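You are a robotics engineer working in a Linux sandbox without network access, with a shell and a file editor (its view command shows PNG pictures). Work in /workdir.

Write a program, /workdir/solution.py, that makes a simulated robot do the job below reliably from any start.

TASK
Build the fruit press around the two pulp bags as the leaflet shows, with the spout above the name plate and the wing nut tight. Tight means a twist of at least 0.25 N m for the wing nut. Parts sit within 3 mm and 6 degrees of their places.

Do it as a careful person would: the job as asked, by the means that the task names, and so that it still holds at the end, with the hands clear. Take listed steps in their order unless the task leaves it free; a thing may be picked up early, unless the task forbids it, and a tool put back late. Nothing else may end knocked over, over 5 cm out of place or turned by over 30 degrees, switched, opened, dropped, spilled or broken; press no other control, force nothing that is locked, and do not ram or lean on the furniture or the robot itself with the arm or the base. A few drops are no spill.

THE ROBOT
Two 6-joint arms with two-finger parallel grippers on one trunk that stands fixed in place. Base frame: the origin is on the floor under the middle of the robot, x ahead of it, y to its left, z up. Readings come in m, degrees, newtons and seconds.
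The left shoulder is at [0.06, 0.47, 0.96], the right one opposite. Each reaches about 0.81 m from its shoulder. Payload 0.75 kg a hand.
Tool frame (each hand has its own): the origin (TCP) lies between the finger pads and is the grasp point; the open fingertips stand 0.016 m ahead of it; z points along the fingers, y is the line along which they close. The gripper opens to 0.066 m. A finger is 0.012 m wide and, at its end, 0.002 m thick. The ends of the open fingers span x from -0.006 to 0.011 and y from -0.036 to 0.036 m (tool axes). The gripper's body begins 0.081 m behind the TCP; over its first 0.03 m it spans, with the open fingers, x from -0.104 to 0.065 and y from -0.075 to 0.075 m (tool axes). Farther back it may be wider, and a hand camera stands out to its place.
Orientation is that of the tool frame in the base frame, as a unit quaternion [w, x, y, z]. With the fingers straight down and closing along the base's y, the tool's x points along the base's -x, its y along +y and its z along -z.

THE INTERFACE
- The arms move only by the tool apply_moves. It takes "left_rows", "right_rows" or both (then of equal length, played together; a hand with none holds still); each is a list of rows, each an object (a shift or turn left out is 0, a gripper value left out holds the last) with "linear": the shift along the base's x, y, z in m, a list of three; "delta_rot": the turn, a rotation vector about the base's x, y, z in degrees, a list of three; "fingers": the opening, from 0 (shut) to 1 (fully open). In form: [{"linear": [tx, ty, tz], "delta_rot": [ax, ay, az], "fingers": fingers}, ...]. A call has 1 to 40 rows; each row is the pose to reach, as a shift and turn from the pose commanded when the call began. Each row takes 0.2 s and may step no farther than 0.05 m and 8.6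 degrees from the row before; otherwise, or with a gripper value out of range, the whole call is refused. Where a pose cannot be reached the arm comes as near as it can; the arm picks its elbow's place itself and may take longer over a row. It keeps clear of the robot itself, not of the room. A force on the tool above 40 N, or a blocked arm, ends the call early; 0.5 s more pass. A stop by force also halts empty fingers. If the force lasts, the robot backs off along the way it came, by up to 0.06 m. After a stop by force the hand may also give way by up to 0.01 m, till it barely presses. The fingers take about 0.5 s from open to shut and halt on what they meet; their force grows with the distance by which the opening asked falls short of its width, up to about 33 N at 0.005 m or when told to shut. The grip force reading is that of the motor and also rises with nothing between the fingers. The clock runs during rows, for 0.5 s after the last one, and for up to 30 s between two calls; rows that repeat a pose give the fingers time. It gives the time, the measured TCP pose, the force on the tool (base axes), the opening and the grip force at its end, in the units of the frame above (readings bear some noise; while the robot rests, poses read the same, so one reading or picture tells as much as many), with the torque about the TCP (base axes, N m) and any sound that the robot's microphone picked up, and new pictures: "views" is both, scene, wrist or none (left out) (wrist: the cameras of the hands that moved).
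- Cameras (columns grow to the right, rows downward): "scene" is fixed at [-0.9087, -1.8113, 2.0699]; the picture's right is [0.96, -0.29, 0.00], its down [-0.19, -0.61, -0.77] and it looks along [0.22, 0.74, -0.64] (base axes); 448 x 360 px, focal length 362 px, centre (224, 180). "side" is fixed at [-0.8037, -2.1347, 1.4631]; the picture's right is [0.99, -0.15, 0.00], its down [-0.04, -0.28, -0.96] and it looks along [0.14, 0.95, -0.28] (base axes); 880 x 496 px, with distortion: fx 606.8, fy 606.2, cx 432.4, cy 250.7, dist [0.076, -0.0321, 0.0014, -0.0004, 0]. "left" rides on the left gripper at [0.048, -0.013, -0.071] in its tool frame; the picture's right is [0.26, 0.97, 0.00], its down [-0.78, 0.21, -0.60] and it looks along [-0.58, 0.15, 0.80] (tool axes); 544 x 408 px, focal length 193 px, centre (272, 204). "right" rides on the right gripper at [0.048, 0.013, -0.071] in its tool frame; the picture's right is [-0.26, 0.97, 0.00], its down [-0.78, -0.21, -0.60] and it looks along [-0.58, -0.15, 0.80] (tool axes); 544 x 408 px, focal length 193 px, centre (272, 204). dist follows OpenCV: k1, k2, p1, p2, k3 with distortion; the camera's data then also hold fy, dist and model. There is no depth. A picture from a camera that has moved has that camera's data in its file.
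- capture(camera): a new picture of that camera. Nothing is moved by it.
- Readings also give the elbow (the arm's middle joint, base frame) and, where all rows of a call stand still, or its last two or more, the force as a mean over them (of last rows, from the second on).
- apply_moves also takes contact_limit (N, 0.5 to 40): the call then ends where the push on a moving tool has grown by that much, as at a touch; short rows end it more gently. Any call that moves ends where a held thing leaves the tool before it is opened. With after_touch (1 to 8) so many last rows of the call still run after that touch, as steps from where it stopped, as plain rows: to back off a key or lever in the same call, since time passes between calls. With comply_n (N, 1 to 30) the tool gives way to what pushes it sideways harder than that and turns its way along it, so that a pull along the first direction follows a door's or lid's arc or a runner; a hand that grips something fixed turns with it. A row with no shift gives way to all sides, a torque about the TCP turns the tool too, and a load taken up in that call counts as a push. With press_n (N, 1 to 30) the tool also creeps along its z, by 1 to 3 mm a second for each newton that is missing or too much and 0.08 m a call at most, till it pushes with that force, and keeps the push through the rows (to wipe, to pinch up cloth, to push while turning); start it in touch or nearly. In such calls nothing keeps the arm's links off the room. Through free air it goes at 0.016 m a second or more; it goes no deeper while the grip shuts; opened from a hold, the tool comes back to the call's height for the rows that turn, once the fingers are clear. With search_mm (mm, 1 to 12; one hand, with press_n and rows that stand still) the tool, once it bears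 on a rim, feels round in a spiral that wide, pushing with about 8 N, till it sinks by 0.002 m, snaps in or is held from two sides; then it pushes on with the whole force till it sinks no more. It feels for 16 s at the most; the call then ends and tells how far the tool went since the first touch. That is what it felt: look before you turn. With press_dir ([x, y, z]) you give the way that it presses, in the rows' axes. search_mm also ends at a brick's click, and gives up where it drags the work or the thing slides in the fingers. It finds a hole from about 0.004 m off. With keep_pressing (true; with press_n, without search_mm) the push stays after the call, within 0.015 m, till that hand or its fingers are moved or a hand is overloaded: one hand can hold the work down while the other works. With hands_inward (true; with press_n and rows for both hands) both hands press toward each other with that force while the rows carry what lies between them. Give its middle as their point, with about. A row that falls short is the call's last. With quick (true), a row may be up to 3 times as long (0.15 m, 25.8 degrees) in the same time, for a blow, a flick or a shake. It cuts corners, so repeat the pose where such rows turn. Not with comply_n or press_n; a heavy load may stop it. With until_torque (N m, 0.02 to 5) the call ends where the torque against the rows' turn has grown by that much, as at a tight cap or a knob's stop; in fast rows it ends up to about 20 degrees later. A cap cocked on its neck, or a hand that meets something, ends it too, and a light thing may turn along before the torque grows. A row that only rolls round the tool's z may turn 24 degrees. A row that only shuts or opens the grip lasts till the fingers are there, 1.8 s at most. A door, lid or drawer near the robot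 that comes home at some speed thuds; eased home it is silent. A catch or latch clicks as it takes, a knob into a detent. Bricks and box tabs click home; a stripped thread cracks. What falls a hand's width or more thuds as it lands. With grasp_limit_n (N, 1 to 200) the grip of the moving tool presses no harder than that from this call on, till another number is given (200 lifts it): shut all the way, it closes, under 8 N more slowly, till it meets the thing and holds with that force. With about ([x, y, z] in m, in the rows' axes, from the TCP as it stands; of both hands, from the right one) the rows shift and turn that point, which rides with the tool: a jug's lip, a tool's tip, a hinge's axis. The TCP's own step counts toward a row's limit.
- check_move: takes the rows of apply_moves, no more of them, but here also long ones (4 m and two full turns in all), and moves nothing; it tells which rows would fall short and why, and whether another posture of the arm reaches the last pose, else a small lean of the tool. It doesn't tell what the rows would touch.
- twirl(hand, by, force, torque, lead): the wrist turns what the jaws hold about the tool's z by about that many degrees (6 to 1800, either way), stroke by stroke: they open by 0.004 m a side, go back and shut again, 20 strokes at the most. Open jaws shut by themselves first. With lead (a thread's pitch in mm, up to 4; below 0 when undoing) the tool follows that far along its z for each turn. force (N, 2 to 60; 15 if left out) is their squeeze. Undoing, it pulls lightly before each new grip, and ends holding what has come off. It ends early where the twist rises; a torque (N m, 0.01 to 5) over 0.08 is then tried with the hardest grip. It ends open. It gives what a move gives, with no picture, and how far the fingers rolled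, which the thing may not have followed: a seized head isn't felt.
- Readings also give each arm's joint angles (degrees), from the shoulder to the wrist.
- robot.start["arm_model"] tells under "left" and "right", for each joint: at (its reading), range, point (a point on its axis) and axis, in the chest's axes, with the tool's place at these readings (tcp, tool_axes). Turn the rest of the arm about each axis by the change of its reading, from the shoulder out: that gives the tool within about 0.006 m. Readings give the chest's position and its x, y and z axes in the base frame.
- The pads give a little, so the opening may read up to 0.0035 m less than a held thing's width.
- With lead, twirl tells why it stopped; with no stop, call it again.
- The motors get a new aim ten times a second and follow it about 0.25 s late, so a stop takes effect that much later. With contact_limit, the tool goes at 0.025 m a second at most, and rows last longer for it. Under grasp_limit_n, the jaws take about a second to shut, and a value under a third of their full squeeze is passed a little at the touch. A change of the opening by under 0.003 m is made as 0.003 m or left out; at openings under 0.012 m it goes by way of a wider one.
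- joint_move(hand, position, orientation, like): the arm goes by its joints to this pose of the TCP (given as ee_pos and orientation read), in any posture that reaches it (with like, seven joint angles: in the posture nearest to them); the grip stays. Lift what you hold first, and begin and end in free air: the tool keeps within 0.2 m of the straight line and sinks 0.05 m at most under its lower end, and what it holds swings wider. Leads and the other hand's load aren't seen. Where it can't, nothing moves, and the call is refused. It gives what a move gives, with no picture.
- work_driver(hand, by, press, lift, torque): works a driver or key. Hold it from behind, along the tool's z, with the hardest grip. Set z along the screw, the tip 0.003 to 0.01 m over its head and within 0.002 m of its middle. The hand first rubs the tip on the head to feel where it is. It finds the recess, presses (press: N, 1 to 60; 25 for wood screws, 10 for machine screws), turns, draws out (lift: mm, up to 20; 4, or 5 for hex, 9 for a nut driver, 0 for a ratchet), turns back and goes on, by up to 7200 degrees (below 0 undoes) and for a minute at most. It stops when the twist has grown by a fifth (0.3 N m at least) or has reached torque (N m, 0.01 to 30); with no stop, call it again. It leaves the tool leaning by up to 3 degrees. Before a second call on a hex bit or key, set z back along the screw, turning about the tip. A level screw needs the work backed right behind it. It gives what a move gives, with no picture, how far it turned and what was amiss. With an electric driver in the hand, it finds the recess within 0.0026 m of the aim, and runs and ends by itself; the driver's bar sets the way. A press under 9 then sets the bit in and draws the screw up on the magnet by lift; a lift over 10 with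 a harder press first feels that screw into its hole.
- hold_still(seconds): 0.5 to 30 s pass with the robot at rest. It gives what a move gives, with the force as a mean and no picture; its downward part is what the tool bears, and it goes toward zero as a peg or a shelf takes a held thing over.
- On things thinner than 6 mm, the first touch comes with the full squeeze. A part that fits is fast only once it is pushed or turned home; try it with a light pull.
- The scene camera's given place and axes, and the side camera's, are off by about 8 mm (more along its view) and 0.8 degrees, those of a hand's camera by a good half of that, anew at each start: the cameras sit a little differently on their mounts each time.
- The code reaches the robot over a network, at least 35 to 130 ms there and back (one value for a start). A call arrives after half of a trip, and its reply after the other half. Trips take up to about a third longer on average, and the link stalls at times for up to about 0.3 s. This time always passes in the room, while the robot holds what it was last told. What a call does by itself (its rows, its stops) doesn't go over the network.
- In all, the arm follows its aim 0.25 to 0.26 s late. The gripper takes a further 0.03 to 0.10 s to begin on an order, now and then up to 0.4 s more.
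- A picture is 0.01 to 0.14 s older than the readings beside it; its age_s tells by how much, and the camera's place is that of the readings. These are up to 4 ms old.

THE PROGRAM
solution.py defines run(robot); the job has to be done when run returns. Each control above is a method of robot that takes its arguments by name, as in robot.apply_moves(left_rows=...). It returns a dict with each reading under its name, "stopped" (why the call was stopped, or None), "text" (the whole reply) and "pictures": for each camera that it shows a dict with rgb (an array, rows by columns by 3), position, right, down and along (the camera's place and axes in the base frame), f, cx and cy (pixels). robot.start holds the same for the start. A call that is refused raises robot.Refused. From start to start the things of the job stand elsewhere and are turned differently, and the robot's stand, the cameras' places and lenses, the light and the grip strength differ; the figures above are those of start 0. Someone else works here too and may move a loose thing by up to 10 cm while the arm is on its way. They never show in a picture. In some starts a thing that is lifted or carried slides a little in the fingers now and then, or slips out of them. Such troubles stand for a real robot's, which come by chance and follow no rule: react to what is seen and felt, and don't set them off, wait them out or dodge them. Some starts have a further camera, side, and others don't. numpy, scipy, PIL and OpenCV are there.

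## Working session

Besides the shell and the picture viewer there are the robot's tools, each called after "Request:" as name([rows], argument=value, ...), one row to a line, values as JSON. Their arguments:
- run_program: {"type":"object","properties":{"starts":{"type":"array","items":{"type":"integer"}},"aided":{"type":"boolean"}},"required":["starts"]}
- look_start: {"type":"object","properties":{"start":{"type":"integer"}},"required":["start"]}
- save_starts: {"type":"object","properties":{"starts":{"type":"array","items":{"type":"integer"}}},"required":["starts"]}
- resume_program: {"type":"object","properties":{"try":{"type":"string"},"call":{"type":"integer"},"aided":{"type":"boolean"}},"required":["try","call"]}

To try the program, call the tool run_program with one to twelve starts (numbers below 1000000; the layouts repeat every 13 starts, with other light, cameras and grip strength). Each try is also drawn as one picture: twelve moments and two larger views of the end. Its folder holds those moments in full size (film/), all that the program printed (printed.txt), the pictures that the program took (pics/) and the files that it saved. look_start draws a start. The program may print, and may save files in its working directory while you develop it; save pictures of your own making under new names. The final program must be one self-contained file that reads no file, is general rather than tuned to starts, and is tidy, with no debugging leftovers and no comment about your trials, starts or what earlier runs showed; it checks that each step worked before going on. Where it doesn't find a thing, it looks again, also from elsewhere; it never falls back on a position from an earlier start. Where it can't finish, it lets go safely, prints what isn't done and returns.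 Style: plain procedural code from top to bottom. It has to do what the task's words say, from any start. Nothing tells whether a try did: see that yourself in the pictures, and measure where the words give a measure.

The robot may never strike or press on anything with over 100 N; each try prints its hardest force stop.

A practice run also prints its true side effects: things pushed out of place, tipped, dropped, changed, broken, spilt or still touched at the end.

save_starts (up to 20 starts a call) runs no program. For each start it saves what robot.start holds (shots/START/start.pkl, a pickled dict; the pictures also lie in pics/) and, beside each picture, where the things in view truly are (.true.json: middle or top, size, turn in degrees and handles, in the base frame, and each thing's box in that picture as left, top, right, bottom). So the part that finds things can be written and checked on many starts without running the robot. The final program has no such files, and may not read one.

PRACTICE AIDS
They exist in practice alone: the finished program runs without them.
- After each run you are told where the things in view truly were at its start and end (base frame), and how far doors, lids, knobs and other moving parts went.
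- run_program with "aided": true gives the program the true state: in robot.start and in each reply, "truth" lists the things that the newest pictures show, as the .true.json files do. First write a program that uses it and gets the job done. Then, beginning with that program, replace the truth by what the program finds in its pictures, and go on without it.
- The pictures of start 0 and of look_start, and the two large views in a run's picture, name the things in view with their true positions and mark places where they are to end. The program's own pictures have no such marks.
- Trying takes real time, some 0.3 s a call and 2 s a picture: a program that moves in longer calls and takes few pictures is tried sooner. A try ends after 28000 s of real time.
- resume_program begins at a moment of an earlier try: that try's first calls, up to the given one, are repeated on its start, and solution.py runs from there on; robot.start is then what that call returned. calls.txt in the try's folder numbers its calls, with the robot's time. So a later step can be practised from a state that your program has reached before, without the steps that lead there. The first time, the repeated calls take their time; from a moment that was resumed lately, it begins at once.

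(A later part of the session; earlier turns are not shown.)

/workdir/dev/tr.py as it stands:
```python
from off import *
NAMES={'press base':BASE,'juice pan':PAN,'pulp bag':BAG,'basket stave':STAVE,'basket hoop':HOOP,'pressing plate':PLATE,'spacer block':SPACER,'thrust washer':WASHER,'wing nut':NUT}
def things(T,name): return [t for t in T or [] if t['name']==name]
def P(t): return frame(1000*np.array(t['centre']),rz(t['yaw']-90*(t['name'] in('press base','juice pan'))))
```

```bash
cd /workdir; cat src/e_vision.py; cat dev/hooks.py; cat dev/mk.sh
```

```text
# ---------------------------------------------------------------- seeing

def mount(hand, values=None):
    """The camera's pose in the tool frame."""
    side = SIDE[hand]
    right, along = np.array([-side * 0.25624, 0.96661, 0]), np.array([-0.57684, -side * 0.15292, 0.80241])
    return nudge(frame([48, 13 * side, -71], np.c_[right, np.cross(along, right), along]), errors(hand, values)[6:12])


def project(view, points):
    local = apply(inv(view["camera"]), points)
    return view["centre"] + view["focal"] * local[..., :2] / np.maximum(local[..., 2:], 1)


def outline(view, corners):
    return cv2.convexHull(project(view, corners).clip(-9999, 9999).round().astype(np.int32))


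def orient(view):
    """Sets a view's poses and the mask of its fingers by the present calibration."""
    view["tool"] = true_pose(view["hand"], view["angles"])
    view["camera"] = view["tool"] @ mount(view["hand"])
    mask = np.zeros(view["image"].shape[:2], np.uint8)
    for corners in jaws(view["opening"]):
        cv2.fillConvexPoly(mask, outline(view, apply(view["tool"], corners)), 1)
    mask[[0, -1]] = mask[:, [0, -1]] = 1
    view["blind"] = cv2.dilate(mask, np.ones((7, 7))) > 0
    return view


def make_view(hand, picture, angles, opening):
    image = np.asarray(picture["rgb"], np.float32)
    view = orient({"hand": hand, "angles": angles, "opening": opening, "image": image, "focal": picture["f"],
                   "centre": np.array([picture["cx"], picture["cy"]]) - 0.5, "maps": {}})
    logs = np.log(cv2.GaussianBlur(image, (0, 0), 1) + 8)
    tints = np.dstack([logs[..., 0] - logs[..., 1], logs[..., 1] - logs[..., 2], logs.mean(2)])
    upper = tints[:200][~view["blind"][:200]]
    cast = STATE[hand].setdefault("cast", np.median(upper[:, :2], 0))
    grey = upper[np.argsort(np.abs(upper[:, :2] - cast).sum(1))[:len(upper) // 3], 2]
    view["tints"] = tints - np.float32([*cast, np.percentile(grey, 60)])
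    return view


def look(hand):
    take_readings(STATE["robot"].apply_moves(**{hand + "_rows": [{"linear": [0, 0, 0]}]}, views="wrist"))
    return make_view(hand, STATE["reply"]["pictures"][hand], STATE[hand]["angles"], STATE[hand]["opening"])


def cells(view, pixels):
    """Rows and columns of pixels; those outside the picture fall on its blind border."""
    height, width = view["blind"].shape
    return (pixels[..., 1].clip(0, height - 1) + 0.5).astype(int), (pixels[..., 0].clip(0, width - 1) + 0.5).astype(int)


def seen_edges(view, part, pose, bodies=()):
    """The edges of a part that show in a view, with their pixels and normals."""
    eye = view["camera"][:3, 3]
    edges = np.vstack([part["edges"]] + [silhouette(c, apply(inv(pose), eye), kind) for c, kind in part["lumps"]])
    world = placed(edges, pose)
    pixels = project(view, world[:, :3])
    along, side = [project(view, world[:, :3] + 0.1 * world[:, k:k + 3]) - pixels for k in (3, 6)]
    normals = np.c_[along[:, 1], -along[:, 0]] / (np.linalg.norm(along, axis=1)[:, None] + 1e-12)
    normals *= np.where((normals * side).sum(1) < 0, -1, 1)[:, None]
    shown = ~view["blind"][cells(view, pixels)]
    world[:len(part["edges"]), :3] += 1.5 * pose[:3, 2]     # edges at the foot of a chamfer still show
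    shown[shown] = ~hidden(world[shown, :3], eye, [(part, pose), *bodies])
    return edges[shown], pixels[shown], normals[shown]


def nearest_edges(view, pixels, normals, kinds, reach):
    """How far along each normal the picture has a fitting edge, and how clear that edge is."""
    steps = np.arange(-reach - 1, reach + 1.01, 0.5)
    profile = 0
    for aside in (-1, 0, 1):
        at = (pixels + aside * normals[:, ::-1] * [-1, 1])[:, None] + steps[:, None] * normals[:, None]
        profile += cv2.remap(view["image"], at.astype(np.float32), None, cv2.INTER_CUBIC, None, cv2.BORDER_REPLICATE) / 3
    slope = profile[:, 3:-1] - profile[:, 1:-3] + 0.5 * (profile[:, 4:] - profile[:, :-4])
    slope /= profile.mean((1, 2))[:, None, None] + 30
    rows = np.arange(len(pixels))
    strength = np.dstack([np.sqrt((slope ** 2).mean(2)), slope @ CHANNELS.T])[rows, :, kinds.astype(int)]
    before, here, after, steps = strength[:, :-2], strength[:, 1:-1], strength[:, 2:], steps[3:-3]
    peaks = (here > before) & (here >= after) & (here > 0.04)
    best = (peaks * np.sqrt(np.abs(here)) * np.exp(-(steps / reach) ** 2)).argmax(1)
    before, here, after, found = before[rows, best], here[rows, best], after[rows, best], peaks[rows, best]
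    offsets = steps[best] + 0.25 * (before - after) / np.minimum(before - 2 * here + after, -1e-9)
    return np.where(found, offsets, 0), np.where(found, np.clip(here / 0.15, 0, 1), 0)


def tint_map(view, tint):
    """How well each pixel matches a tint, from 0 to 1."""
    if tint not in view["maps"]:
        mean, width = np.float32(tint).reshape(2, 3)
        view["maps"][tint] = 1 / (1 + (((view["tints"] - mean) / width) ** 2).sum(2) ** 2)
    return view["maps"][tint]


def shown_spots(view, part, pose, bodies):
    """The spots of a part that nothing hides. Those of a convex part may lie within it."""
    hiding = [(part, pose)] * (len(part["solids"]) > 1) + list(bodies)
    return [(points[~hidden(apply(pose, points), view["camera"][:3, 3], hiding)], tint) for points, tint in part["spots"]]


def tint_match(view, part, pose, bodies=()):
    """The share of a part's visible spots that have their tint."""
    matches = []
    for points, tint in shown_spots(view, part, pose, bodies):
        at = cells(view, project(view, apply(pose, points)))
        matches += list(tint_map(view, tint)[at][~view["blind"][at]])
    return (sum(matches) + 0.25) / (len(matches) + 0.5)


def refine(view, part, pose, guess, doubt, bodies=(), reaches=(5, 3, 2, 1.5)):
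    """Draws a pose onto the picture's edges. Gives the pose, its merit from 0 to 1, and its information matrix."""
    prior, camera = np.linalg.inv(doubt), view["camera"]
    for reach in reaches:
        edges, pixels, normals = seen_edges(view, part, pose, bodies)
        if len(edges) < 8:
            return {"pose": pose, "merit": 0.0, "sharpness": 0.0, "information": 0 * prior}
        offsets, clarity = nearest_edges(view, pixels, normals, edges[:, 9], reach)
        for _ in range(3):
            points = apply(pose, edges[:, :3])
            misses = ((project(view, points) - pixels) * normals).sum(1) - offsets
            local = apply(inv(camera), points)
            pull = np.c_[normals, -(normals * local[:, :2]).sum(1) / local[:, 2]] * view["focal"] / local[:, 2:]
            pull = pull @ camera[:3, :3].T
            rows = np.c_[pull, np.radians(np.cross(points - pose[:3, 3], pull))]
            weights = clarity / (1 + (4 * misses / reach) ** 2)
            information = rows.T @ (rows * weights[:, None])
            pose = nudge(pose, -np.linalg.solve(information + prior, rows.T @ (weights * misses) + prior @ gap(pose, guess)))
    sharpness = (clarity * np.exp(-misses ** 2 / (0.75 + (0.4 * view["focal"] / local[:, 2]) ** 2))).sum() / (len(edges) + 10)
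    merit = sharpness * np.sqrt(tint_match(view, part, pose, bodies))
    return {"pose": pose, "merit": merit, "sharpness": sharpness, "information": information}


def best_of(fits, measure="merit"):
    return max(fits, key=lambda found: found[measure])


def edge_maps(view, blur):
    """Nearness to an edge of each of twelve directions and three kinds, for each pixel."""
    maps = view["maps"]
    if "slopes" not in maps:
        smooth = cv2.GaussianBlur(view["image"], (0, 0), 0.8)
        scale = 0.48 * (cv2.GaussianBlur(smooth.mean(2), (0, 0), 3)[..., None] + 30)
        dx, dy = cv2.Sobel(smooth, -1, 1, 0) / scale, cv2.Sobel(smooth, -1, 0, 1) / scale
        xx, xy, yy, kx, ky = (dx * dx).mean(2), (dx * dy).mean(2), (dy * dy).mean(2), dx @ CHANNELS.T, dy @ CHANNELS.T
        maps["slopes"] = []
        for c, s in np.float32([(np.cos(a), np.sin(a)) for a in np.arange(12) * np.pi / 6]):
            power = np.abs(c * c * xx + 2 * c * s * xy + s * s * yy)
            kinds = np.dstack([np.sqrt(power) - np.sqrt(np.abs(xx + yy - power)), c * kx + s * ky - np.abs(c * ky - s * kx)])
            maps["slopes"].append((255 * kinds.clip(0, 1)).astype(np.uint8))
    if blur not in maps:
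        maps[blur] = np.array([cv2.GaussianBlur(cv2.dilate(m, np.ones((blur, blur))), (0, 0), blur / 2) for m in maps["slopes"]])
        maps[blur][:, view["blind"]] = 70
    return maps[blur]


def tint_scores(view, spots, places, axes):
    """For many poses at once, how well the spots match their tints."""
    scores = [np.zeros((len(places), 1))]
    for points, tint in spots:
        at = cells(view, project(view, places[:, None] + points @ axes.transpose(0, 2, 1)))
        scores.append(np.where(view["blind"][at], 0.3, tint_map(view, tint)[at]))
    return np.hstack(scores).mean(1)


def fit(view, part, guess, doubt, bodies=(), count=2500):
    """The best pose of a part near a guess whose covariance is doubt."""
    edges, _, normals = seen_edges(view, part, guess, bodies)
    if len(edges) < 8:
        return refine(view, part, guess, guess, doubt, bodies)
    chosen = np.linspace(0, len(edges) - 1, min(len(edges), 100)).astype(int)
    points, kinds = edges[chosen, :3], edges[chosen, 9].astype(int)
    directions = np.round(np.arctan2(normals[chosen, 1], normals[chosen, 0]) * 6 / np.pi).astype(int) % 12
    spots = shown_spots(view, part, guess, bodies)
    random, root = np.random.default_rng(0), np.linalg.cholesky(doubt)
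    draws = random.normal(size=(count, 6)) * np.linspace(0.1, 1.4, count)[:, None] ** 0.5
    for blur, scatter in ((7, 0.3), (7, 0.15), (3, 0.08), (3, 0)):
        steps = draws @ root.T
        places = guess[:3, 3] + steps[:, :3]
        axes = Rotation.from_rotvec(steps[:, 3:], degrees=True).as_matrix() @ guess[:3, :3]
        rows, columns = cells(view, project(view, places[:, None] + points @ axes.transpose(0, 2, 1)))
        scores = edge_maps(view, blur)[directions, rows, columns, kinds].mean(1) / 255
        scores += 0.3 * tint_scores(view, spots, places, axes) - 0.002 * (draws ** 2).sum(1)
        draws = draws[np.argsort(-scores)]
        if scatter:
            draws = np.repeat(draws[:30], 25, 0) + scatter * random.normal(size=(750, 6))
    starts = [nudge(guess, root @ draws[0]), nudge(guess, root @ draws[8]), guess]
    return best_of(refine(view, part, start, guess, doubt, bodies) for start in starts)


def track(view, part, pose, bodies, about, tight, loose):
    """Fits a part that is expected at a pose; it counts as farther off only where that fits clearly better.
    Gives how surely it is seen, where 1 is enough to tell it from other things, and its pose."""
    near, far = [fit(view, part, pose, spread(pose, sigmas, about), bodies) for sigmas in (tight, loose)]
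    found = far if far["merit"] > 1.2 * near["merit"] + 0.02 else near
    return max(found["merit"], 0.65 * found["sharpness"]) / part["merit"], found["pose"]


def sweep(view, part, rest, keep=5):
    """Likely poses of a part anywhere in a view. rest gives its height and the way it lies."""
    random = np.random.default_rng(0)
    count = 120000 if part["turns"] else 50000
    pixels = random.uniform(size=(count, 2)) * view["blind"].shape[::-1]
    rays = np.c_[(pixels - view["centre"]) / view["focal"], np.ones(count)] @ view["camera"][:3, :3].T
    rays = rays[~view["blind"][cells(view, pixels)] & (rays[:, 2] < -0.4 * np.linalg.norm(rays, axis=1))]
    eye, centre = view["camera"][:3, 3], part["spots"][0][0].mean(0)
    centres = eye + rays * ((apply(rest, centre)[2] - eye[2]) / rays[:, 2:])
    centres = centres[(centres[:, 0] > 170) & (centres[:, 0] < 830) & (np.abs(centres[:, 1]) < 800)]
    if len(centres) == 0:
        return []
    spins = random.uniform(0, 360 * bool(part["turns"]), (len(centres), 1)) * [0, 0, 1]
    axes = Rotation.from_rotvec(spins, degrees=True).as_matrix() @ rest[:3, :3]
    places = centres - axes @ centre
    scores = tint_scores(view, part["spots"], places, axes)
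    best = np.argsort(-scores)[:max(1500, min(30000, int((scores > 0.5).sum())))]
    centres, places, axes, scores = centres[best], places[best], axes[best].transpose(0, 2, 1), scores[best]
    above = apply(inv(rest), [0, 0, 1e4])
    edges = np.vstack([part["edges"]] + [silhouette(corners, above, kind) for corners, kind in part["lumps"]])
    edges = edges[~hidden(edges[:, :3], above, [(part, frame())])]
    edges = edges[np.linspace(0, len(edges) - 1, 48).astype(int)]
    points = places[:, None] + edges[:, :3] @ axes
    pixels = project(view, points)
    along = project(view, points + edges[:, 3:6] @ axes) - pixels
    directions = np.round(np.arctan2(along[..., 0], -along[..., 1]) * 6 / np.pi).astype(int) % 12
    scores *= edge_maps(view, 3)[(directions, *cells(view, pixels), ANY)].mean(1)
    poses = []
    while len(poses) < keep and scores.max() > 20:
        k = scores.argmax()
        poses.append(frame(places[k], axes[k].T))
        scores[np.linalg.norm(centres - centres[k], axis=1) < max(20, 0.5 * np.ptp(part["corners"][:, 1]))] = 0
    return poses


def best_turn(view, part, found, doubt, bodies):
    """Of the turns of a fit that look nearly alike, the one that fits best."""
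    if part["turns"] <= 2 or found["merit"] < 0.15:
        return found
    return best_of((refine(view, part, pose, pose, doubt, bodies) for pose in turned(found["pose"], part["turns"])), "sharpness")


def detect(view, part, rest, keep=4, bodies=(), level=0.4):
    """Fits of a part anywhere in a view, the best first. level is the doubt about its tilt against the camera."""
    found = []
    for pose in sweep(view, part, rest, keep):
        centre = apply(pose, part["spots"][0][0].mean(0))
        doubt = spread(pose, [5, 5, 0.5, level, level, 7 if part["turns"] else 0.1], frame(centre))
        ray = np.r_[centre - view["camera"][:3, 3], 0, 0, 0]
        doubt += np.outer(ray, ray) * (0.015 * level) ** 2
        best = fit(view, part, pose, doubt, bodies, 1200)
        found.append(best_turn(view, part, best, doubt, bodies))
    return sorted(found, key=lambda f: -f["merit"])


# ---- development hooks
import pickle as _pk, time as _tm, traceback as _tb, sys as _sys, base64 as _b64
np.set_printoptions(precision=1, suppress=True, linewidth=170)
_VIEWS, _N, _OUT = [], [0], []
def note(*a):
    _OUT.append(f"[{_N[0]} v{len(_VIEWS)-1}] " + " ".join(f"{x:.2f}" if isinstance(x, (float, np.floating)) else str(x) for x in a))
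_look0, _take0 = look, take_readings
def take_readings(reply):
    _take0(reply)
    if reply is not STATE["robot"].start: _N[0] += 1
    if reply.get("stopped"): note("STOPPED", reply["stopped"])
    for l in reply["text"].split("\n"):
        if not l.startswith(("time", "left", "right", "chest", "stops so far")) and l.strip() and l != reply.get("stopped") and "picture" not in l[:60] and ".png" not in l: note("TEXT", l[:200])
def look(hand):
    v = _look0(hand)
    p = STATE["reply"]["pictures"][hand]
    v["log"] = dict(hand=hand, pic={k: p[k] for k in ("rgb", "f", "cx", "cy")}, angles=v["angles"], opening=v["opening"], values=STATE["values"].copy(),
                    cast=STATE[hand]["cast"], truth=STATE["reply"].get("truth"), call=_N[0], who=_sys._getframe(1).f_code.co_name, fits=[])
    _VIEWS.append(v["log"])
    return v
_fit0 = fit
def fit(view, part, guess, doubt, bodies=(), *a, **k):
    f = _fit0(view, part, guess, doubt, bodies, *a, **k)
    fr = _sys._getframe(1)
    while fr.f_code.co_name in ("track", "<genexpr>", "<listcomp>"): fr = fr.f_back
    who = fr.f_code.co_name
    if who not in ("detect", "sight_rack") and not (who == "sight_loose" and part is PAN): note(who, part["name"], f["merit"], f["sharpness"], gap(f["pose"], guess))
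    if "log" in view: view["log"]["fits"].append((part["name"], guess, doubt, [(b["name"], p) for b, p in bodies], f, who))
    return f
import io as _io
class _P(_pk.Pickler):
    def persistent_id(self, o): return o["name"] if isinstance(o, dict) and "lumps" in o else None
class _U(_pk.Unpickler):
    def persistent_load(self, n): return next(p for p in globals().values() if isinstance(p, dict) and p.get("name") == n and "lumps" in p)
_STATES, _LOG = {}, {}
def _dump():
    f = _io.BytesIO(); _P(f).dump(({k: v for k, v in STATE.items() if k not in ("robot", "reply", "sightings")}, _N[0])); return f.getvalue()
def checkpoint(name):
    open(f"ck_{name}.pkl", "wb").write(_dump())
    note("CHECKPOINT", name, "time", STATE["reply"]["time"])
def restore(robot, blob):
    s, _N[0] = _U(_io.BytesIO(_b64.b64decode(blob))).load()
    STATE.update(s, robot=robot)
    for h in HANDS:
        STATE[h].setdefault("troubles", []); STATE[h].setdefault("proper", True)
        if STATE[h]["load"]: STATE[h].setdefault("width", STATE[h]["load"][0]["width"])
    take_readings(robot.start)
class _Proxy:
    def __init__(self, robot): self._r, self.start, self.Refused = robot, robot.start, robot.Refused
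    def __getattr__(self, name):
        def call(*a, **k):
            if name == "check_move": return self._r.check_move(*a, **k)
            _STATES[_N[0]] = _dump()
            r = getattr(self._r, name)(*a, **k)
            f, who = _sys._getframe(1), []
            while f and f.f_code.co_name != "main": who.append(f.f_code.co_name); f = f.f_back
            _LOG[_N[0] + 1] = dict({q: v for q, v in r.items() if q not in ("pictures", "text")}, who=who[::-1], hand="left" if "left_rows" in k else "right", rows=len(k.get("left_rows") or k.get("right_rows") or []))
            return r
        return call
_run0, _begin0 = run, begin
def begin(robot):
    restore(robot, BLOB) if "BLOB" in globals() else _begin0(robot)
def run(robot):
    t = _tm.time()
    try:
        main(_Proxy(robot))
    except Exception:
        note(_tb.format_exc()); print(_tb.format_exc().strip().split("\n")[-1][:150])
    _STATES[_N[0]] = _dump()
    _pk.dump(_VIEWS, open("views.pkl", "wb")); _pk.dump((_STATES, _LOG), open("log.pkl", "wb"))
    import resource
    note("real", _tm.time() - t, "cpu", _tm.process_time(), "MB", resource.getrusage(resource.RUSAGE_SELF).ru_maxrss // 1024)
    open("notes.txt", "w").write("\n".join(_OUT) + "\n")
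#!/bin/bash
# mk.sh script [run call|name]: builds a development solution.py
cd /workdir; cat src/*.py dev/hooks.py > solution.py
[ -n "$2" ] && python - $2 $3 >> solution.py <<'P'
import sys,pickle,base64
r,c=sys.argv[1:]
b=pickle.load(open(f'runs/{r}/log.pkl','rb'))[0][int(c)] if c.isdigit() else open(f'runs/{r}/ck_{c}.pkl','rb').read()
print('BLOB =',repr(base64.b64encode(b).decode()))
P
cat dev/$1.py >> solution.py; python -m py_compile solution.py
```

```bash
cd /workdir; ls runs 2>/dev/null | tail -15; ls -d /workdir/*; df -h /workdir | tail -1; cat dev/nr.sh dev/nt.sh dev/sm.sh
```

```text
033_start41
034_start32
035_start32
036_start42
036_start43
036_start44
036_start45
036_start46
036_start47
036_start48
036_start49
036_start50
036_start51
036_start52
036_start54
/workdir/__pycache__
/workdir/dev
/workdir/pics
/workdir/runs
/workdir/shots
/workdir/solution.py
/workdir/src
/workdir/start0
/dev/vda        252G  5.8G   76G   8% /
#!/bin/bash
# nr.sh run a b [exclude] [width]: notes of calls a..b
sed 's/  */ /g; s/\[ /[/g; s/\. / /g; s/sight_//; s/pulp //' /workdir/runs/$1/notes.txt | awk -v a=$2 -v b=$3 '{n=substr($1,2)+0} n>=a && n<=b' | grep -v -E "${4:-STOPPED}" | cut -c1-${5:-90}
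#!/bin/bash
# nt.sh run pattern : filtered notes
sed 's/  */ /g; s/\[ /[/g; s/\. / /g' /workdir/runs/$1/notes.txt | grep -E "$2" | cut -c1-${3:-130}
#!/bin/bash
# sm.sh RUNNUMBER: the troubles of all starts of a run
for d in /workdir/runs/$1_start*; do echo "== $(basename $d)"; sed 's/  */ /g; s/stopped in row [0-9]* (\([a-z]*\) hand): //; s/; the commanded.*//; s/(the readings.*//' $d/notes.txt | awk '/STEP/{s=$4":"$5} /MISHAP|TEXT|Error/{print s, $0}' | cut -c1-110; done
```

```bash
cd /workdir; dev/nr.sh 036_start45 800 960 "STOPPED|press base" 110 | head -90; ls runs/036_start45 | head -20
```

```text
[802 v155] check_seat washer 0.55 0.61 [-1 -0.3 -0.1 0 0 0 ]
[802 v155] check_seat washer 0.56 0.62 [-1.2 -0.4 0.2 -0.3 0.9 0 ]
[802 v155] SITS washer 1.32 [-1 -0.3 -0.1 0 0 0 ]
[802 v155] STEP 19 wing nut 2189.80
[806 v156] loose wing nut 0.56 0.67 [0.6 -1.3 -0.5 0 -0 1 ]
[806 v156] loose wing nut 0.57 0.67 [0.7 -0.8 -0.9 1.3 -0.1 1.3]
[813 v157] load wing nut 0.49 0.57 [0 -0.3 0.1 0.4 0.2 0.2]
[813 v157] load wing nut 0.47 0.56 [0 0 0 1.6 0.2 0.3]
[813 v157] room 8.12
[814 v157] TEXT heard: thud
[814 v157] MISHAP stopped in row 10 (right hand): the held thing left the tool; the commanded pose is now the 
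[826 v160] loose wing nut 0.37 0.43 [1.1 0.4 0 -0 -0 -1.4]
[826 v160] loose wing nut 0.45 0.50 [1.7 -0.2 -3.3 -2.4 -2.5 -1.4]
[829 v161] loose wing nut 0.28 0.33 [0.6 1.3 0.3 -0 -0 0.2]
[829 v161] loose wing nut 0.45 0.53 [0.6 0.3 6 -0 -4.7 -0.4]
[837 v162] load wing nut 0.28 0.41 [0.3 0.1 0.8 0.1 0 0.3]
[837 v162] load wing nut 0.29 0.42 [0.2 0.2 1 1 -0.1 0.6]
[837 v162] room 8.11
[844 v163] load wing nut 0.32 0.48 [-0.8 0.5 -2.3 0 0.4 0.2]
[844 v163] load wing nut 0.33 0.50 [-0.7 0.3 -2.8 -0.2 0.8 0.1]
[844 v163] miss [1.7 -0.7 3.9 0.1 -0.5 -0.3]
[846 v164] load wing nut 0.33 0.49 [0.1 -0 -0.3 0 0 0 ]
[846 v164] load wing nut 0.33 0.50 [0.2 -0 -0.4 0.1 0 0.1]
[846 v164] miss [-0.4 0.1 1.3 0 -0.1 0.1]
[848 v164] down 6.00 [-0.1 0.4 -0.9 -0 0.1 0 ]
[850 v164] down 0 [-0.4 0.4 -0.6 -0.3 0 -0 ]
[853 v165] check_seat wing nut 0.26 0.38 [-2 0.2 -2.3 -0.3 -0.8 -0.4]
[853 v165] check_seat wing nut 0.40 0.52 [-2 -1.6 -5.5 -6 1.7 -1.1]
[853 v165] SITS wing nut 1.34 [-2 -1.6 -5.5 -6 1.7 -1.1]
[856 v166] check_seat wing nut 0.45 0.55 [-1.6 -0.8 -0.3 0.7 -0.8 -0.1]
[856 v166] check_seat wing nut 0.48 0.56 [-1.3 -0.8 -0.9 0.6 -2.5 -0.3]
[856 v166] SITS wing nut 1.50 [-1.6 -0.8 -0.3 0.7 -0.8 -0.1]
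[856 v166] STEP 20 tightening 2325.70
[861 v167] nut wing nut 0.40 0.50 [-0.4 -0.1 -2.1 1.7 -0.4 -2.3]
[861 v167] NUT 0.40 [0.4 0.2 185.9] 1.75 177.70
[863 v168] nut wing nut 0.35 0.45 [-0.5 0.4 -1 2.5 -1.5 -4.5]
[863 v168] NUT 0.35 [0.6 -0.3 184.9] 2.89 173.13
[872 v169] nut wing nut 0.43 0.52 [-1.5 -0.3 -2.8 -0.6 -1.6 0 ]
[872 v169] NUT 0.43 [1.3 0.6 182.1] 1.66 -92.38
[883 v170] nut wing nut 0.38 0.45 [-1.2 0.6 -0.3 -0.7 -0.9 2.5]
[883 v170] NUT 0.38 [1.3 -0.3 181.8] 1.14 90.93
[891 v171] nut wing nut 0.41 0.55 [-0.8 0.4 -0.4 -0.1 -0.6 2.9]
[891 v171] NUT 0.41 [0.9 -0.2 181.3] 0.56 -88.45
[899 v172] nut wing nut 0.43 0.51 [-1.1 0.4 -0.3 -1 0.4 -3.7]
[899 v172] NUT 0.43 [1.2 -0.1 181 ] 1.07 85.37
[908 v173] nut wing nut 0.43 0.55 [-0.6 0.3 0.6 -0.8 0.3 0.3]
[908 v173] NUT 0.43 [0.7 -0.1 181.7] 0.82 -91.05
[917 v174] nut wing nut 0.43 0.55 [-1.2 0.1 0.1 -0.7 0.3 0.4]
[917 v174] NUT 0.43 [1.2 0.2 181.8] 0.72 88.62
[928 v175] nut wing nut 0.46 0.56 [-1.2 0.2 -0.1 -0.7 -0.4 0.2]
[928 v175] NUT 0.46 [1.2 0.1 181.7] 0.79 -91.14
[938 v176] nut wing nut 0.42 0.54 [-1.1 0 0 -0.5 -0.1 -0.5]
[938 v176] NUT 0.42 [1 0.2 181.7] 0.51 88.29
[949 v177] nut wing nut 0.44 0.51 [-0.8 0.3 0 -0.9 0.5 -1.4]
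[949 v177] NUT 0.44 [0.9 -0.1 181.7] 1.04 -92.99
[960 v178] nut wing nut 0.44 0.52 [-0.5 0.1 -0.5 -1.1 -0.3 -3.7]
[960 v178] NUT 0.44 [0.5 -0 181.3] 1.14 85.22
calls.txt
film
film.png
log.pkl
notes.txt
pics
printed.txt
solution.py
views.pkl
```

```bash
cd /workdir; cat dev/sv.py | head -40; dev/nt.sh 036_start45 "NUT|TWIST|MISHAP" 100 | tail -30; echo; dev/nt.sh 036_start43 "NUT|TWIST" 100 | tail -22; grep -n "NUT = \|NUT=" -A8 src/d_parts.py
```

```text
"""sv.py run view... : draws the fits of views (green: result, 'g' flag: guess; 'f' flag: full picture)"""
from off import *
W=views(sys.argv[1]);fl=[a for a in sys.argv[2:] if not a.lstrip('-').isdigit()];ims=[];ids=[int(a) for a in sys.argv[2:] if a not in fl]
cols=1 if len(ids)==1 else 2 if len(ids)<=4 else 3;sz=(1090//cols,820//cols)
for i in ids:
    e=W[i];v=V(e)
    it=[(part_named(n),g if 'g' in fl else f['pose'],[(part_named(b),p) for b,p in B]) for n,g,d,B,f,who in e['fits'] if n!='fingers' and (who!='detect' or f['merit']>.15)]
    U=np.vstack([project(v,apply(X,p['corners'])) for p,X,_ in it]+[np.zeros((0,2))])
    bx=(0,0,544,408) if 'f' in fl or not len(U) else tuple(map(int,np.r_[(U.min(0)-12).clip(0,[500,370]),(U.max(0)+12).clip(30,[544,408])]))
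    im=draw(v,[] if 'n' in fl else it,bx,out=(sz[0]*1.5,sz[1]*1.5));k=min(sz[0]/im.size[0],sz[1]/im.size[1]);ims.append(im.resize((int(im.size[0]*k),int(im.size[1]*k))))
tile(ims,cols,'../pics/a.png')
[863 v168] NUT 0.35 [0.6 -0.3 184.9] 2.89 173.13
[872 v169] NUT 0.43 [1.3 0.6 182.1] 1.66 -92.38
[883 v170] NUT 0.38 [1.3 -0.3 181.8] 1.14 90.93
[891 v171] NUT 0.41 [0.9 -0.2 181.3] 0.56 -88.45
[899 v172] NUT 0.43 [1.2 -0.1 181 ] 1.07 85.37
[908 v173] NUT 0.43 [0.7 -0.1 181.7] 0.82 -91.05
[917 v174] NUT 0.43 [1.2 0.2 181.8] 0.72 88.62
[928 v175] NUT 0.46 [1.2 0.1 181.7] 0.79 -91.14
[938 v176] NUT 0.42 [1 0.2 181.7] 0.51 88.29
[949 v177] NUT 0.44 [0.9 -0.1 181.7] 1.04 -92.99
[960 v178] NUT 0.44 [0.5 -0 181.3] 1.14 85.22
[971 v179] NUT 0.41 [1.2 0.2 181.5] 1.55 -92.11
[979 v180] NUT 0.42 [0.5 -0.4 181.4] 0.61 91.07
[987 v181] NUT 0.42 [1.3 -0.6 181.5] 1.82 -91.68
[995 v182] NUT 0.45 [0.7 0.1 181.3] 0.53 85.00
[1004 v183] NUT 0.41 [0.8 -0.3 181.4] 1.27 -90.12
[1015 v184] NUT 0.43 [0.6 -0.1 181.6] 0.89 86.59
[1026 v185] NUT 0.41 [1.5 0 181.2] 1.60 -89.35
[1035 v186] NUT 0.45 [1.6 0.5 181.4] 0.21 86.95
[1045 v187] NUT 0.42 [1.1 -0.7 181.7] 1.42 -89.40
[1054 v188] NUT 0.49 [1.1 -0 181.1] 0.16 85.39
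[1062 v189] NUT 0.45 [1.1 -0.7 181.7] 1.38 -96.83
[1074 v190] NUT 0.41 [1.6 0.3 181.1] 0.88 89.16
[1082 v191] NUT 0.44 [0.9 0.2 181 ] 1.29 -95.01
[1093 v192] NUT 0.45 [1.4 -0.7 181.8] 1.87 85.66
[1104 v193] NUT 0.45 [1.4 -0.1 181.2] 1.59 -94.78
[1114 v194] NUT 0.44 [1 -1 181.5] 1.77 86.99
[1124 v195] NUT 0.44 [1.5 -0 181.4] 0.74 -90.64
[1132 v196] NUT 0.43 [0.9 -0.6 181.9] 0.71 87.83
[1142 v197] NUT 0.42 [1.4 -0.9 181.5] 1.33 -89.73

[1040 v175] NUT 0.60 [2.7 0.4 175.8] 0.54 81.31
[1050 v176] NUT 0.60 [2.5 0.1 175.2] 0.13 -98.35
[1057 v176] TWIST 0.25 0.10
[1058 v176] TWIST 0.27 0.10
[1059 v176] TWIST 0.35 0.10
[1060 v176] TWIST 0.38 0.10
[1061 v176] TWIST 0.37 0.10
[1062 v176] TWIST 0.41 0.10
[1063 v176] TWIST 0.43 0.10
[1064 v176] TWIST 0.51 0.10
[1065 v176] TWIST 0.44 0.10
[1066 v176] TWIST 0.40 0.10
[1067 v176] TWIST 0.37 0.10
[1068 v176] TWIST 0.33 0.10
[1069 v176] TWIST 0.33 0.10
[1070 v176] TWIST 0.15 0.10
[1071 v176] TWIST 0.21 0.10
[1072 v176] TWIST 0.16 0.10
[1073 v176] TWIST 0.45 0.10
[1074 v176] TWIST 0.55 0.10
[1075 v176] TWIST 0.56 0.10
[1077 v177] NUT 0.67 [1.5 -0.4 174.2] 0.97 143.74
12:WALNUT = (0.3, 0.24, -0.77, 0.13, 0.13, 0.55)
13-BRASS = (0.24, 1.03, -0.55, 0.18, 0.5, 1.0)
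14-SHADE = (0.0, 0.0, -1.2, 0.15, 0.15, 0.8)
15-
16-DECK, SPINDLE_TOP = 32.0, 202.0             # heights on the base
17-FLOOR, SLOT_FLOOR, SLOT_RADIUS = 16.0, 4.0, 48.6    # measures of the pan
18-
19-SPINDLE = np.vstack([drum(5.6, 48, 197, count=16), dots(4, SPINDLE_TOP, 16)])
20-BASE = shape("base", turns=2, lumps=[(box(-80, 80, -80, 80, 12, DECK, 2.5), ANY), (SPINDLE, ANY)],
--
66:NUT = shape("wing nut", turns=2, lumps=[(drum(12, 0, 20, 0.6), WARM), (WING, WARM), (WING * [-1, 1, 1], WARM)], edges=[bore(20)],
67-            spots=[(np.vstack([dots(10, 20, 4), [(x, 0, 29) for x in (-25, -19, 19, 25)]]), BRASS)])
68-
69-# The gripper in the tool frame: the middle between the fingertips, the pieces of a finger, and the body.
70-TIP = np.array([3.5, 0, 16])
71-FINGER = [np.array([(x, depth, z) for x, z, depths in rims for depth in depths], float) for rims in (
72-    [(8.7, 16, (0, 1.8)), (-1.1, 16, (0, 1.8)), (19, -36, (5.15, 25)), (-19.7, -36, (5.15, 25))],
73-    [(19, -36, (5, 27)), (25, -42, (6, 28)), (27, -49, (7, 28)), (25, -55, (7, 28)), (19, -58, (8, 28)),
74-     (-25, -58, (8, 28)), (-25, -51, (7, 28)), (-20, -36, (5, 27))],
```

```bash
cd /workdir/dev; python sv.py 036_start45 156 160 161 162 164 165 166 170 180 n
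```

```text
(no output)
```

View /workdir/pics/a.png

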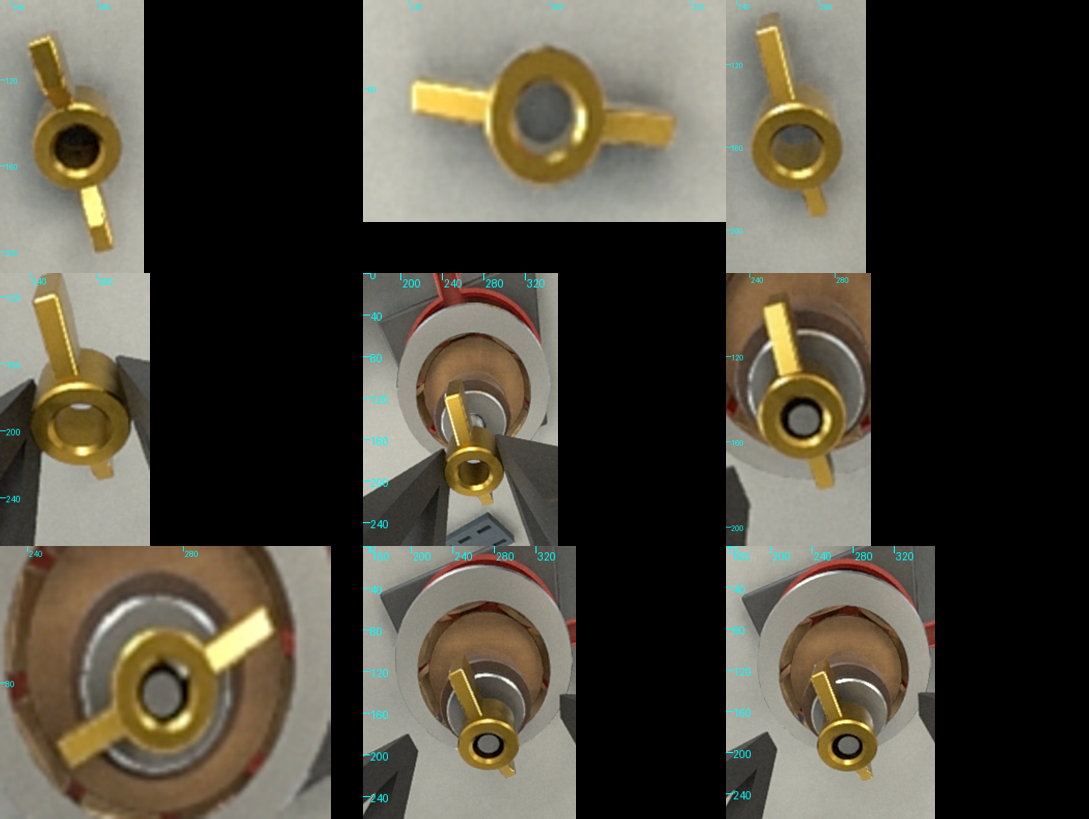

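```bash
cd /workdir; sed -n 16,83p src/d_parts.py; for d in runs/03[0-6]_start*; do grep -h "left the tool" $d/notes.txt | grep MISHAP | head -3 | while read l; do n=$(echo $l | sed 's/^\[\([0-9]*\).*/\1/'); echo "$(basename $d) $n $(awk -v n=$n '/STEP/{k=substr($1,2)+0; if(k<=n) s=$5" "$6} END{print s}' $d/notes.txt) $(echo $l | grep -o 'row [0-9]*')"; done; done
```

```text
DECK, SPINDLE_TOP = 32.0, 202.0             # heights on the base
FLOOR, SLOT_FLOOR, SLOT_RADIUS = 16.0, 4.0, 48.6    # measures of the pan

SPINDLE = np.vstack([drum(5.6, 48, 197, count=16), dots(4, SPINDLE_TOP, 16)])
BASE = shape("base", turns=2, lumps=[(box(-80, 80, -80, 80, 12, DECK, 2.5), ANY), (SPINDLE, ANY)],
             edges=[oblong(-8, 8, -8, 8, 48)], solids=[box(-8, 8, -8, 8, DECK, 48)],
             spots=[(np.vstack([dots(95, DECK, 4), dots(68, DECK)]), IRON)])
NAME_PLATE = line((80.2, -44, 21.5), (80.2, 44, 21.5), step=5)[:, :3]

SLOT_EDGES = np.vstack([oblong(43.6, 54.65, -15.55, 15.55, FLOOR, 1, BRIGHT), line((58, -15.5, FLOOR), (58, 15.5, FLOOR), (-1, 0, 0), BRIGHT)])
PAN = shape(
    "pan", turns=8,
    edges=[placed(SLOT_EDGES, frame(axes=rz(45 * k))) for k in range(8)]
    + [oblong(-8.5, 8.5, -8.5, 8.5, FLOOR, 1, BRIGHT), circle(75, 21, -1, ANY, 90, 8), circle(72.45, 21, 1, BRIGHT, 90, 8),
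       circle(75, 0, -1, WARM, 60, 10), oblong(-2.5, 2.5, 9.6, 39.7, 25.6), oblong(-2.5, 2.5, -39.7, -9.6, 25.6),
       line((76, 10.6, 12), (98, 10.6, 12), (0, -1, 0), WARM, 0.8), line((76, -10.6, 12), (98, -10.6, 12), (0, 1, 0), WARM, 0.8)],
    solids=[drum(75, 0, 4), drum(57, 0, FLOOR, count=16), box(-2.5, 2.5, 9.6, 39.7, 0, 25.6), box(-2.5, 2.5, -39.7, -9.6, 0, 25.6)]
    + ring(72, 75, 0, 19.8),
    spots=[(dots(30, FLOOR), RED), (dots(66, 18), DARK_RED)])


def pillow():
    directions = np.vstack([dots(np.cos(a), np.sin(a), 24) for a in np.radians(np.arange(-82.5, 90, 15))])
    return directions / np.linalg.norm(directions, 3.7, axis=1)[:, None] * [29.5, 14.7, 27.3] + [0, 0, 27.5]


BAG = shape("pulp bag", turns=2, lumps=[(pillow(), GOLDEN)],
            spots=[(np.array([(x, y, z) for x in (-19, -7, 7, 19) for y, z in ((-8, 47), (8, 47), (0, 12.0))]), PULP)])

STAVE = shape("stave", turns=2, lumps=[(box(-15, 15, -5, 5, 0, 85, 0.8), GOLDEN)], edges=[oblong(-14.6, 14.6, -4.6, 4.6, 84.7)],
              spots=[(np.array([(x, 0, z) for x in (-10, 0, 10) for z in (10, 30, 50, 70, 82)]), BEECH)])

RACK_SLOTS = [frame([x, y, 6]) for y in (-28, 28) for x in (-78, -26, 26, 78)]
RACK = shape("rack", turns=2, lumps=[(box(-102, 102, -40, 40, 0, 26), ANY)])
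FULL_RACK = shape("rack of staves", turns=2, lumps=RACK["lumps"] + [(apply(slot, STAVE["corners"]), GOLDEN) for slot in RACK_SLOTS],
                  spots=[(np.array([apply(slot, [x, 0, 85]) for slot in RACK_SLOTS for x in (-8, 8)]), BEECH)])

HOOP = shape("hoop", edges=[circle(60.1, 16, count=72), circle(45.5, 16, count=60), circle(60, 0, count=60)],
             solids=ring(45.5, 60.3, 13.5, 16) + ring(57, 60.3, 0, 16), spots=[(dots(53, 16), STEEL)])

PLATE = shape("pressing plate", lumps=[(drum(42, 0, 12, 0.8), WARM)], solids=[drum(16.8, 0, 30)],
              edges=[bore(30), circle(16.8, 29.8, count=36)], spots=[(dots(33, 12), OAK), (dots(12, 30, 4), OAK)])

SPACER = shape("spacer", lumps=[(drum(24, 0, 18, 0.8), ANY)], edges=[bore(18), circle(23.6, 17.6, count=36)],
               spots=[(dots(17, 18), WALNUT)])

WASHER = shape("washer", solids=[drum(19, 0, 8, 0.5)], edges=[bore(8), circle(18.9, 7.7, count=30)],
               spots=[(dots(12, 8), STEEL), (dots(2.5, 8, 5), SHADE)])

WING = np.array([(x, y, z) for x, z in ((11, 4), (28, 11), (28, 27), (21, 29), (11, 19.5)) for y in (-2.6, 2.6)])
NUT = shape("wing nut", turns=2, lumps=[(drum(12, 0, 20, 0.6), WARM), (WING, WARM), (WING * [-1, 1, 1], WARM)], edges=[bore(20)],
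            spots=[(np.vstack([dots(10, 20, 4), [(x, 0, 29) for x in (-25, -19, 19, 25)]]), BRASS)])

# The gripper in the tool frame: the middle between the fingertips, the pieces of a finger, and the body.
TIP = np.array([3.5, 0, 16])
FINGER = [np.array([(x, depth, z) for x, z, depths in rims for depth in depths], float) for rims in (
    [(8.7, 16, (0, 1.8)), (-1.1, 16, (0, 1.8)), (19, -36, (5.15, 25)), (-19.7, -36, (5.15, 25))],
    [(19, -36, (5, 27)), (25, -42, (6, 28)), (27, -49, (7, 28)), (25, -55, (7, 28)), (19, -58, (8, 28)),
     (-25, -58, (8, 28)), (-25, -51, (7, 28)), (-20, -36, (5, 27))],
    [(x, z, (8, 28)) for x in (-22, 19) for z in (-58, -81)])]
GRIPPER = [box(-17, 22, -75, 75, -108, -81), box(40, 66, -24, 24, -92, -66), box(22, 66, -24, 24, -125, -85),
           box(-104, -17, -28, 28, -145, -103), box(-35, 35, -35, 35, -235, -105)]


def jaws(opening):
    """The convex pieces of both fingers, the tips first."""
    return [(corners + [0, opening / 2, 0]) * [1, side, 1] for corners in FINGER for side in (-1, 1)]

032_start22 364 stave 972.90 row 5
032_start25 711 wing nut row 9
032_start28 809 washer 2213.00 row 6
032_start30 214 pulp bag row 12
036_start45 79 base 143.60 row 6
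036_start45 814 wing nut row 10
036_start47 245 pulp bag row 6
036_start51 250 pulp bag row 9grep: runs/031_start14/notes.txt: No such file or directory
grep: runs/031_start24/notes.txt: No such file or directory
```

```bash
cd /workdir/dev; head -30 r16.py; python r16.py 2>&1 | tail -50
```

```text
"""bag seat checks against truth (press frame), and the merit of the bag turned on end"""
from tr import *
f=lambda v:','.join(f'{x:.1f}' for x in v[:2])+f',{v[2]:.0f}'
for run in sys.argv[1:]:
  S,L=logs(run);o=[]
  for e in views(run):
    F=[x for x in e['fits'] if x[5]=='check_seat' and x[0]=='pulp bag']
    if not F: continue
    v=V(e);setstate(S[e['call']-1]);g=F[0][1];p=F[0][4]['pose'];R=STATE['press'][:3,:3];m=gap(p,g)
    B=P(things(e['truth'],'press base')[0]);B[2,3]=TABLE;G=inv(STATE['press'])@g
    X=min((inv(B)@P(t) for t in things(e['truth'],'pulp bag')),key=lambda X:apart(X,G))
    a,b=[fit(v,BAG,q,spread(q,[3,3,2,.3,.3,3],frame(middle(BAG,q))),built()[:2])['merit'] for q in (p,p@ON_END)]
    o.append(f"{'c' if e['who']=='close_view' else 'f'}{tilt(v['camera']):.0f} {f(np.r_[m[:2]@R[:2,:2],m[5]])} T {f(np.r_[X[:2,3]-G[:2,3],wrap(yaw(X)-90,180)])} r{b/a:.2f}")
  print(run[-2:],' | '.join(o))
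```

```bash
cd /workdir/dev; cat off.py sub.py s10.py s5.py; cat dry.sh
```

```text
"""offline harness: loads the program's source into this namespace"""
import glob,pickle,sys,time
for _f in sorted(glob.glob('/workdir/src/[a-y]_*.py')): exec(compile(open(_f).read(),_f,'exec'))
from zoom import zoom,tile
np.set_printoptions(precision=2,suppress=True,linewidth=170)
def reset(): STATE.clear();STATE.update(values=np.zeros(30),left={},right={},sightings=[],marks={},misfit=0.0,loose=[],built=[],press=frame())
def draw(view,items,box=None,sc=3,gamma=.8,out=None):
    from PIL import ImageDraw
    pts=[seen_edges(view,*it)[1] for it in items];U=np.vstack(pts+[np.zeros((0,2))])
    if box is None: box=(max(0,int(U[:,0].min())-14),max(0,int(U[:,1].min())-14),min(544,int(U[:,0].max())+14),min(408,int(U[:,1].max())+14)) if len(U) else (0,0,544,408)
    if out: sc=max(1,int(min(out[0]/(box[2]-box[0]),out[1]/(box[3]-box[1]))))
    im=zoom(view['image'].astype(np.uint8),box,sc,gamma,40);d=ImageDraw.Draw(im)
    for P,col in zip(pts,['lime','cyan','yellow','magenta','white','blue']*9):
        for x,y in (P+.5-box[:2])*sc: d.rectangle([x-(sc>1),y-(sc>1),x,y],fill=col)
    return im
def views(run): return pickle.load(open(f'/workdir/runs/{run}/views.pkl','rb'))
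def V(e,values=None):
    reset();STATE['values']=e['values'] if values is None else values;STATE[e['hand']]['cast']=e['cast']
    return make_view(e['hand'],e['pic'],e['angles'],e['opening'])
def part_named(n): return next(p for p in globals().values() if isinstance(p,dict) and p.get('name')==n and 'lumps' in p)
import io
class _U(pickle.Unpickler):
    def persistent_load(self,n): return part_named(n)
def logs(run):
    S,L=pickle.load(open(f'/workdir/runs/{run}/log.pkl','rb'));return S,L
def setstate(b): STATE.clear();STATE.update(_U(io.BytesIO(b)).load()[0])
def note(*a): print(*a)
def sub(f,a,b):
    f='/workdir/src/'+f;s=open(f).read();assert s.count(a)==1,(f,a,s.count(a));open(f,'w').write(s.replace(a,b))
def redo(f,name,new):
    """replaces a top-level function"""
    import re
    f='/workdir/src/'+f;s=open(f).read();i=s.index('def '+name+'(');m=re.search(r'\n\n+(?=\S)|\n*\Z',s[i:]);j=i+m.start()
    open(f,'w').write(s[:i]+new.strip('\n')+s[j:] if new else s[:i]+s[i+m.end():])
_move0, _DONE = move, set()
def move(hand, *goals, **k):
    who, step = _sys._getframe(1).f_code.co_name, STATE["step"]
    seed = int(abs(STATE["values"][30]) * 1000) if len(STATE["values"]) > 30 else 0
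    if STATE[hand]["load"] and step not in _DONE:
        rng = np.random.default_rng(seed + step)
        if who == "pick_up" and step in (3 + seed % 2, 5, 7, 10, 12):
            _DONE.add(step)
            _move0(hand, nudge(aim(hand), np.r_[rng.normal(size=2) * 2, rng.uniform(25, 42), rng.normal(size=3) * (4 if step > 4 else 0)]), pace=6)
            if step < 5: _move0(hand, within_reach(hand, aim(hand) @ frame(axes=rz(rng.choice([-35, 35])))), pace=6)
        elif who == "travel" and step == 9 and len(goals) == 2:
            _DONE.add(step)
            _move0(hand, shifted(aim(hand), rng.uniform(0.3, 0.7) * gap(goals[0], aim(hand))[:3]), pace=20)
        else:
            return _move0(hand, *goals, **k)
        fingers(hand, 38)
        raise Mishap("practice drop")
    return _move0(hand, *goals, **k)
def main(robot):
    del STEPS[13:]
    _run0(robot)
def main(robot):
    _run0(robot)
#!/bin/bash
cd /workdir/dev; python dry.py 0 1 2 3 4 5 6 > /tmp/a 2>&1 & python dry.py 7 8 9 10 11 12 > /tmp/b 2>&1; wait; cat /tmp/a /tmp/b | tail -20
```

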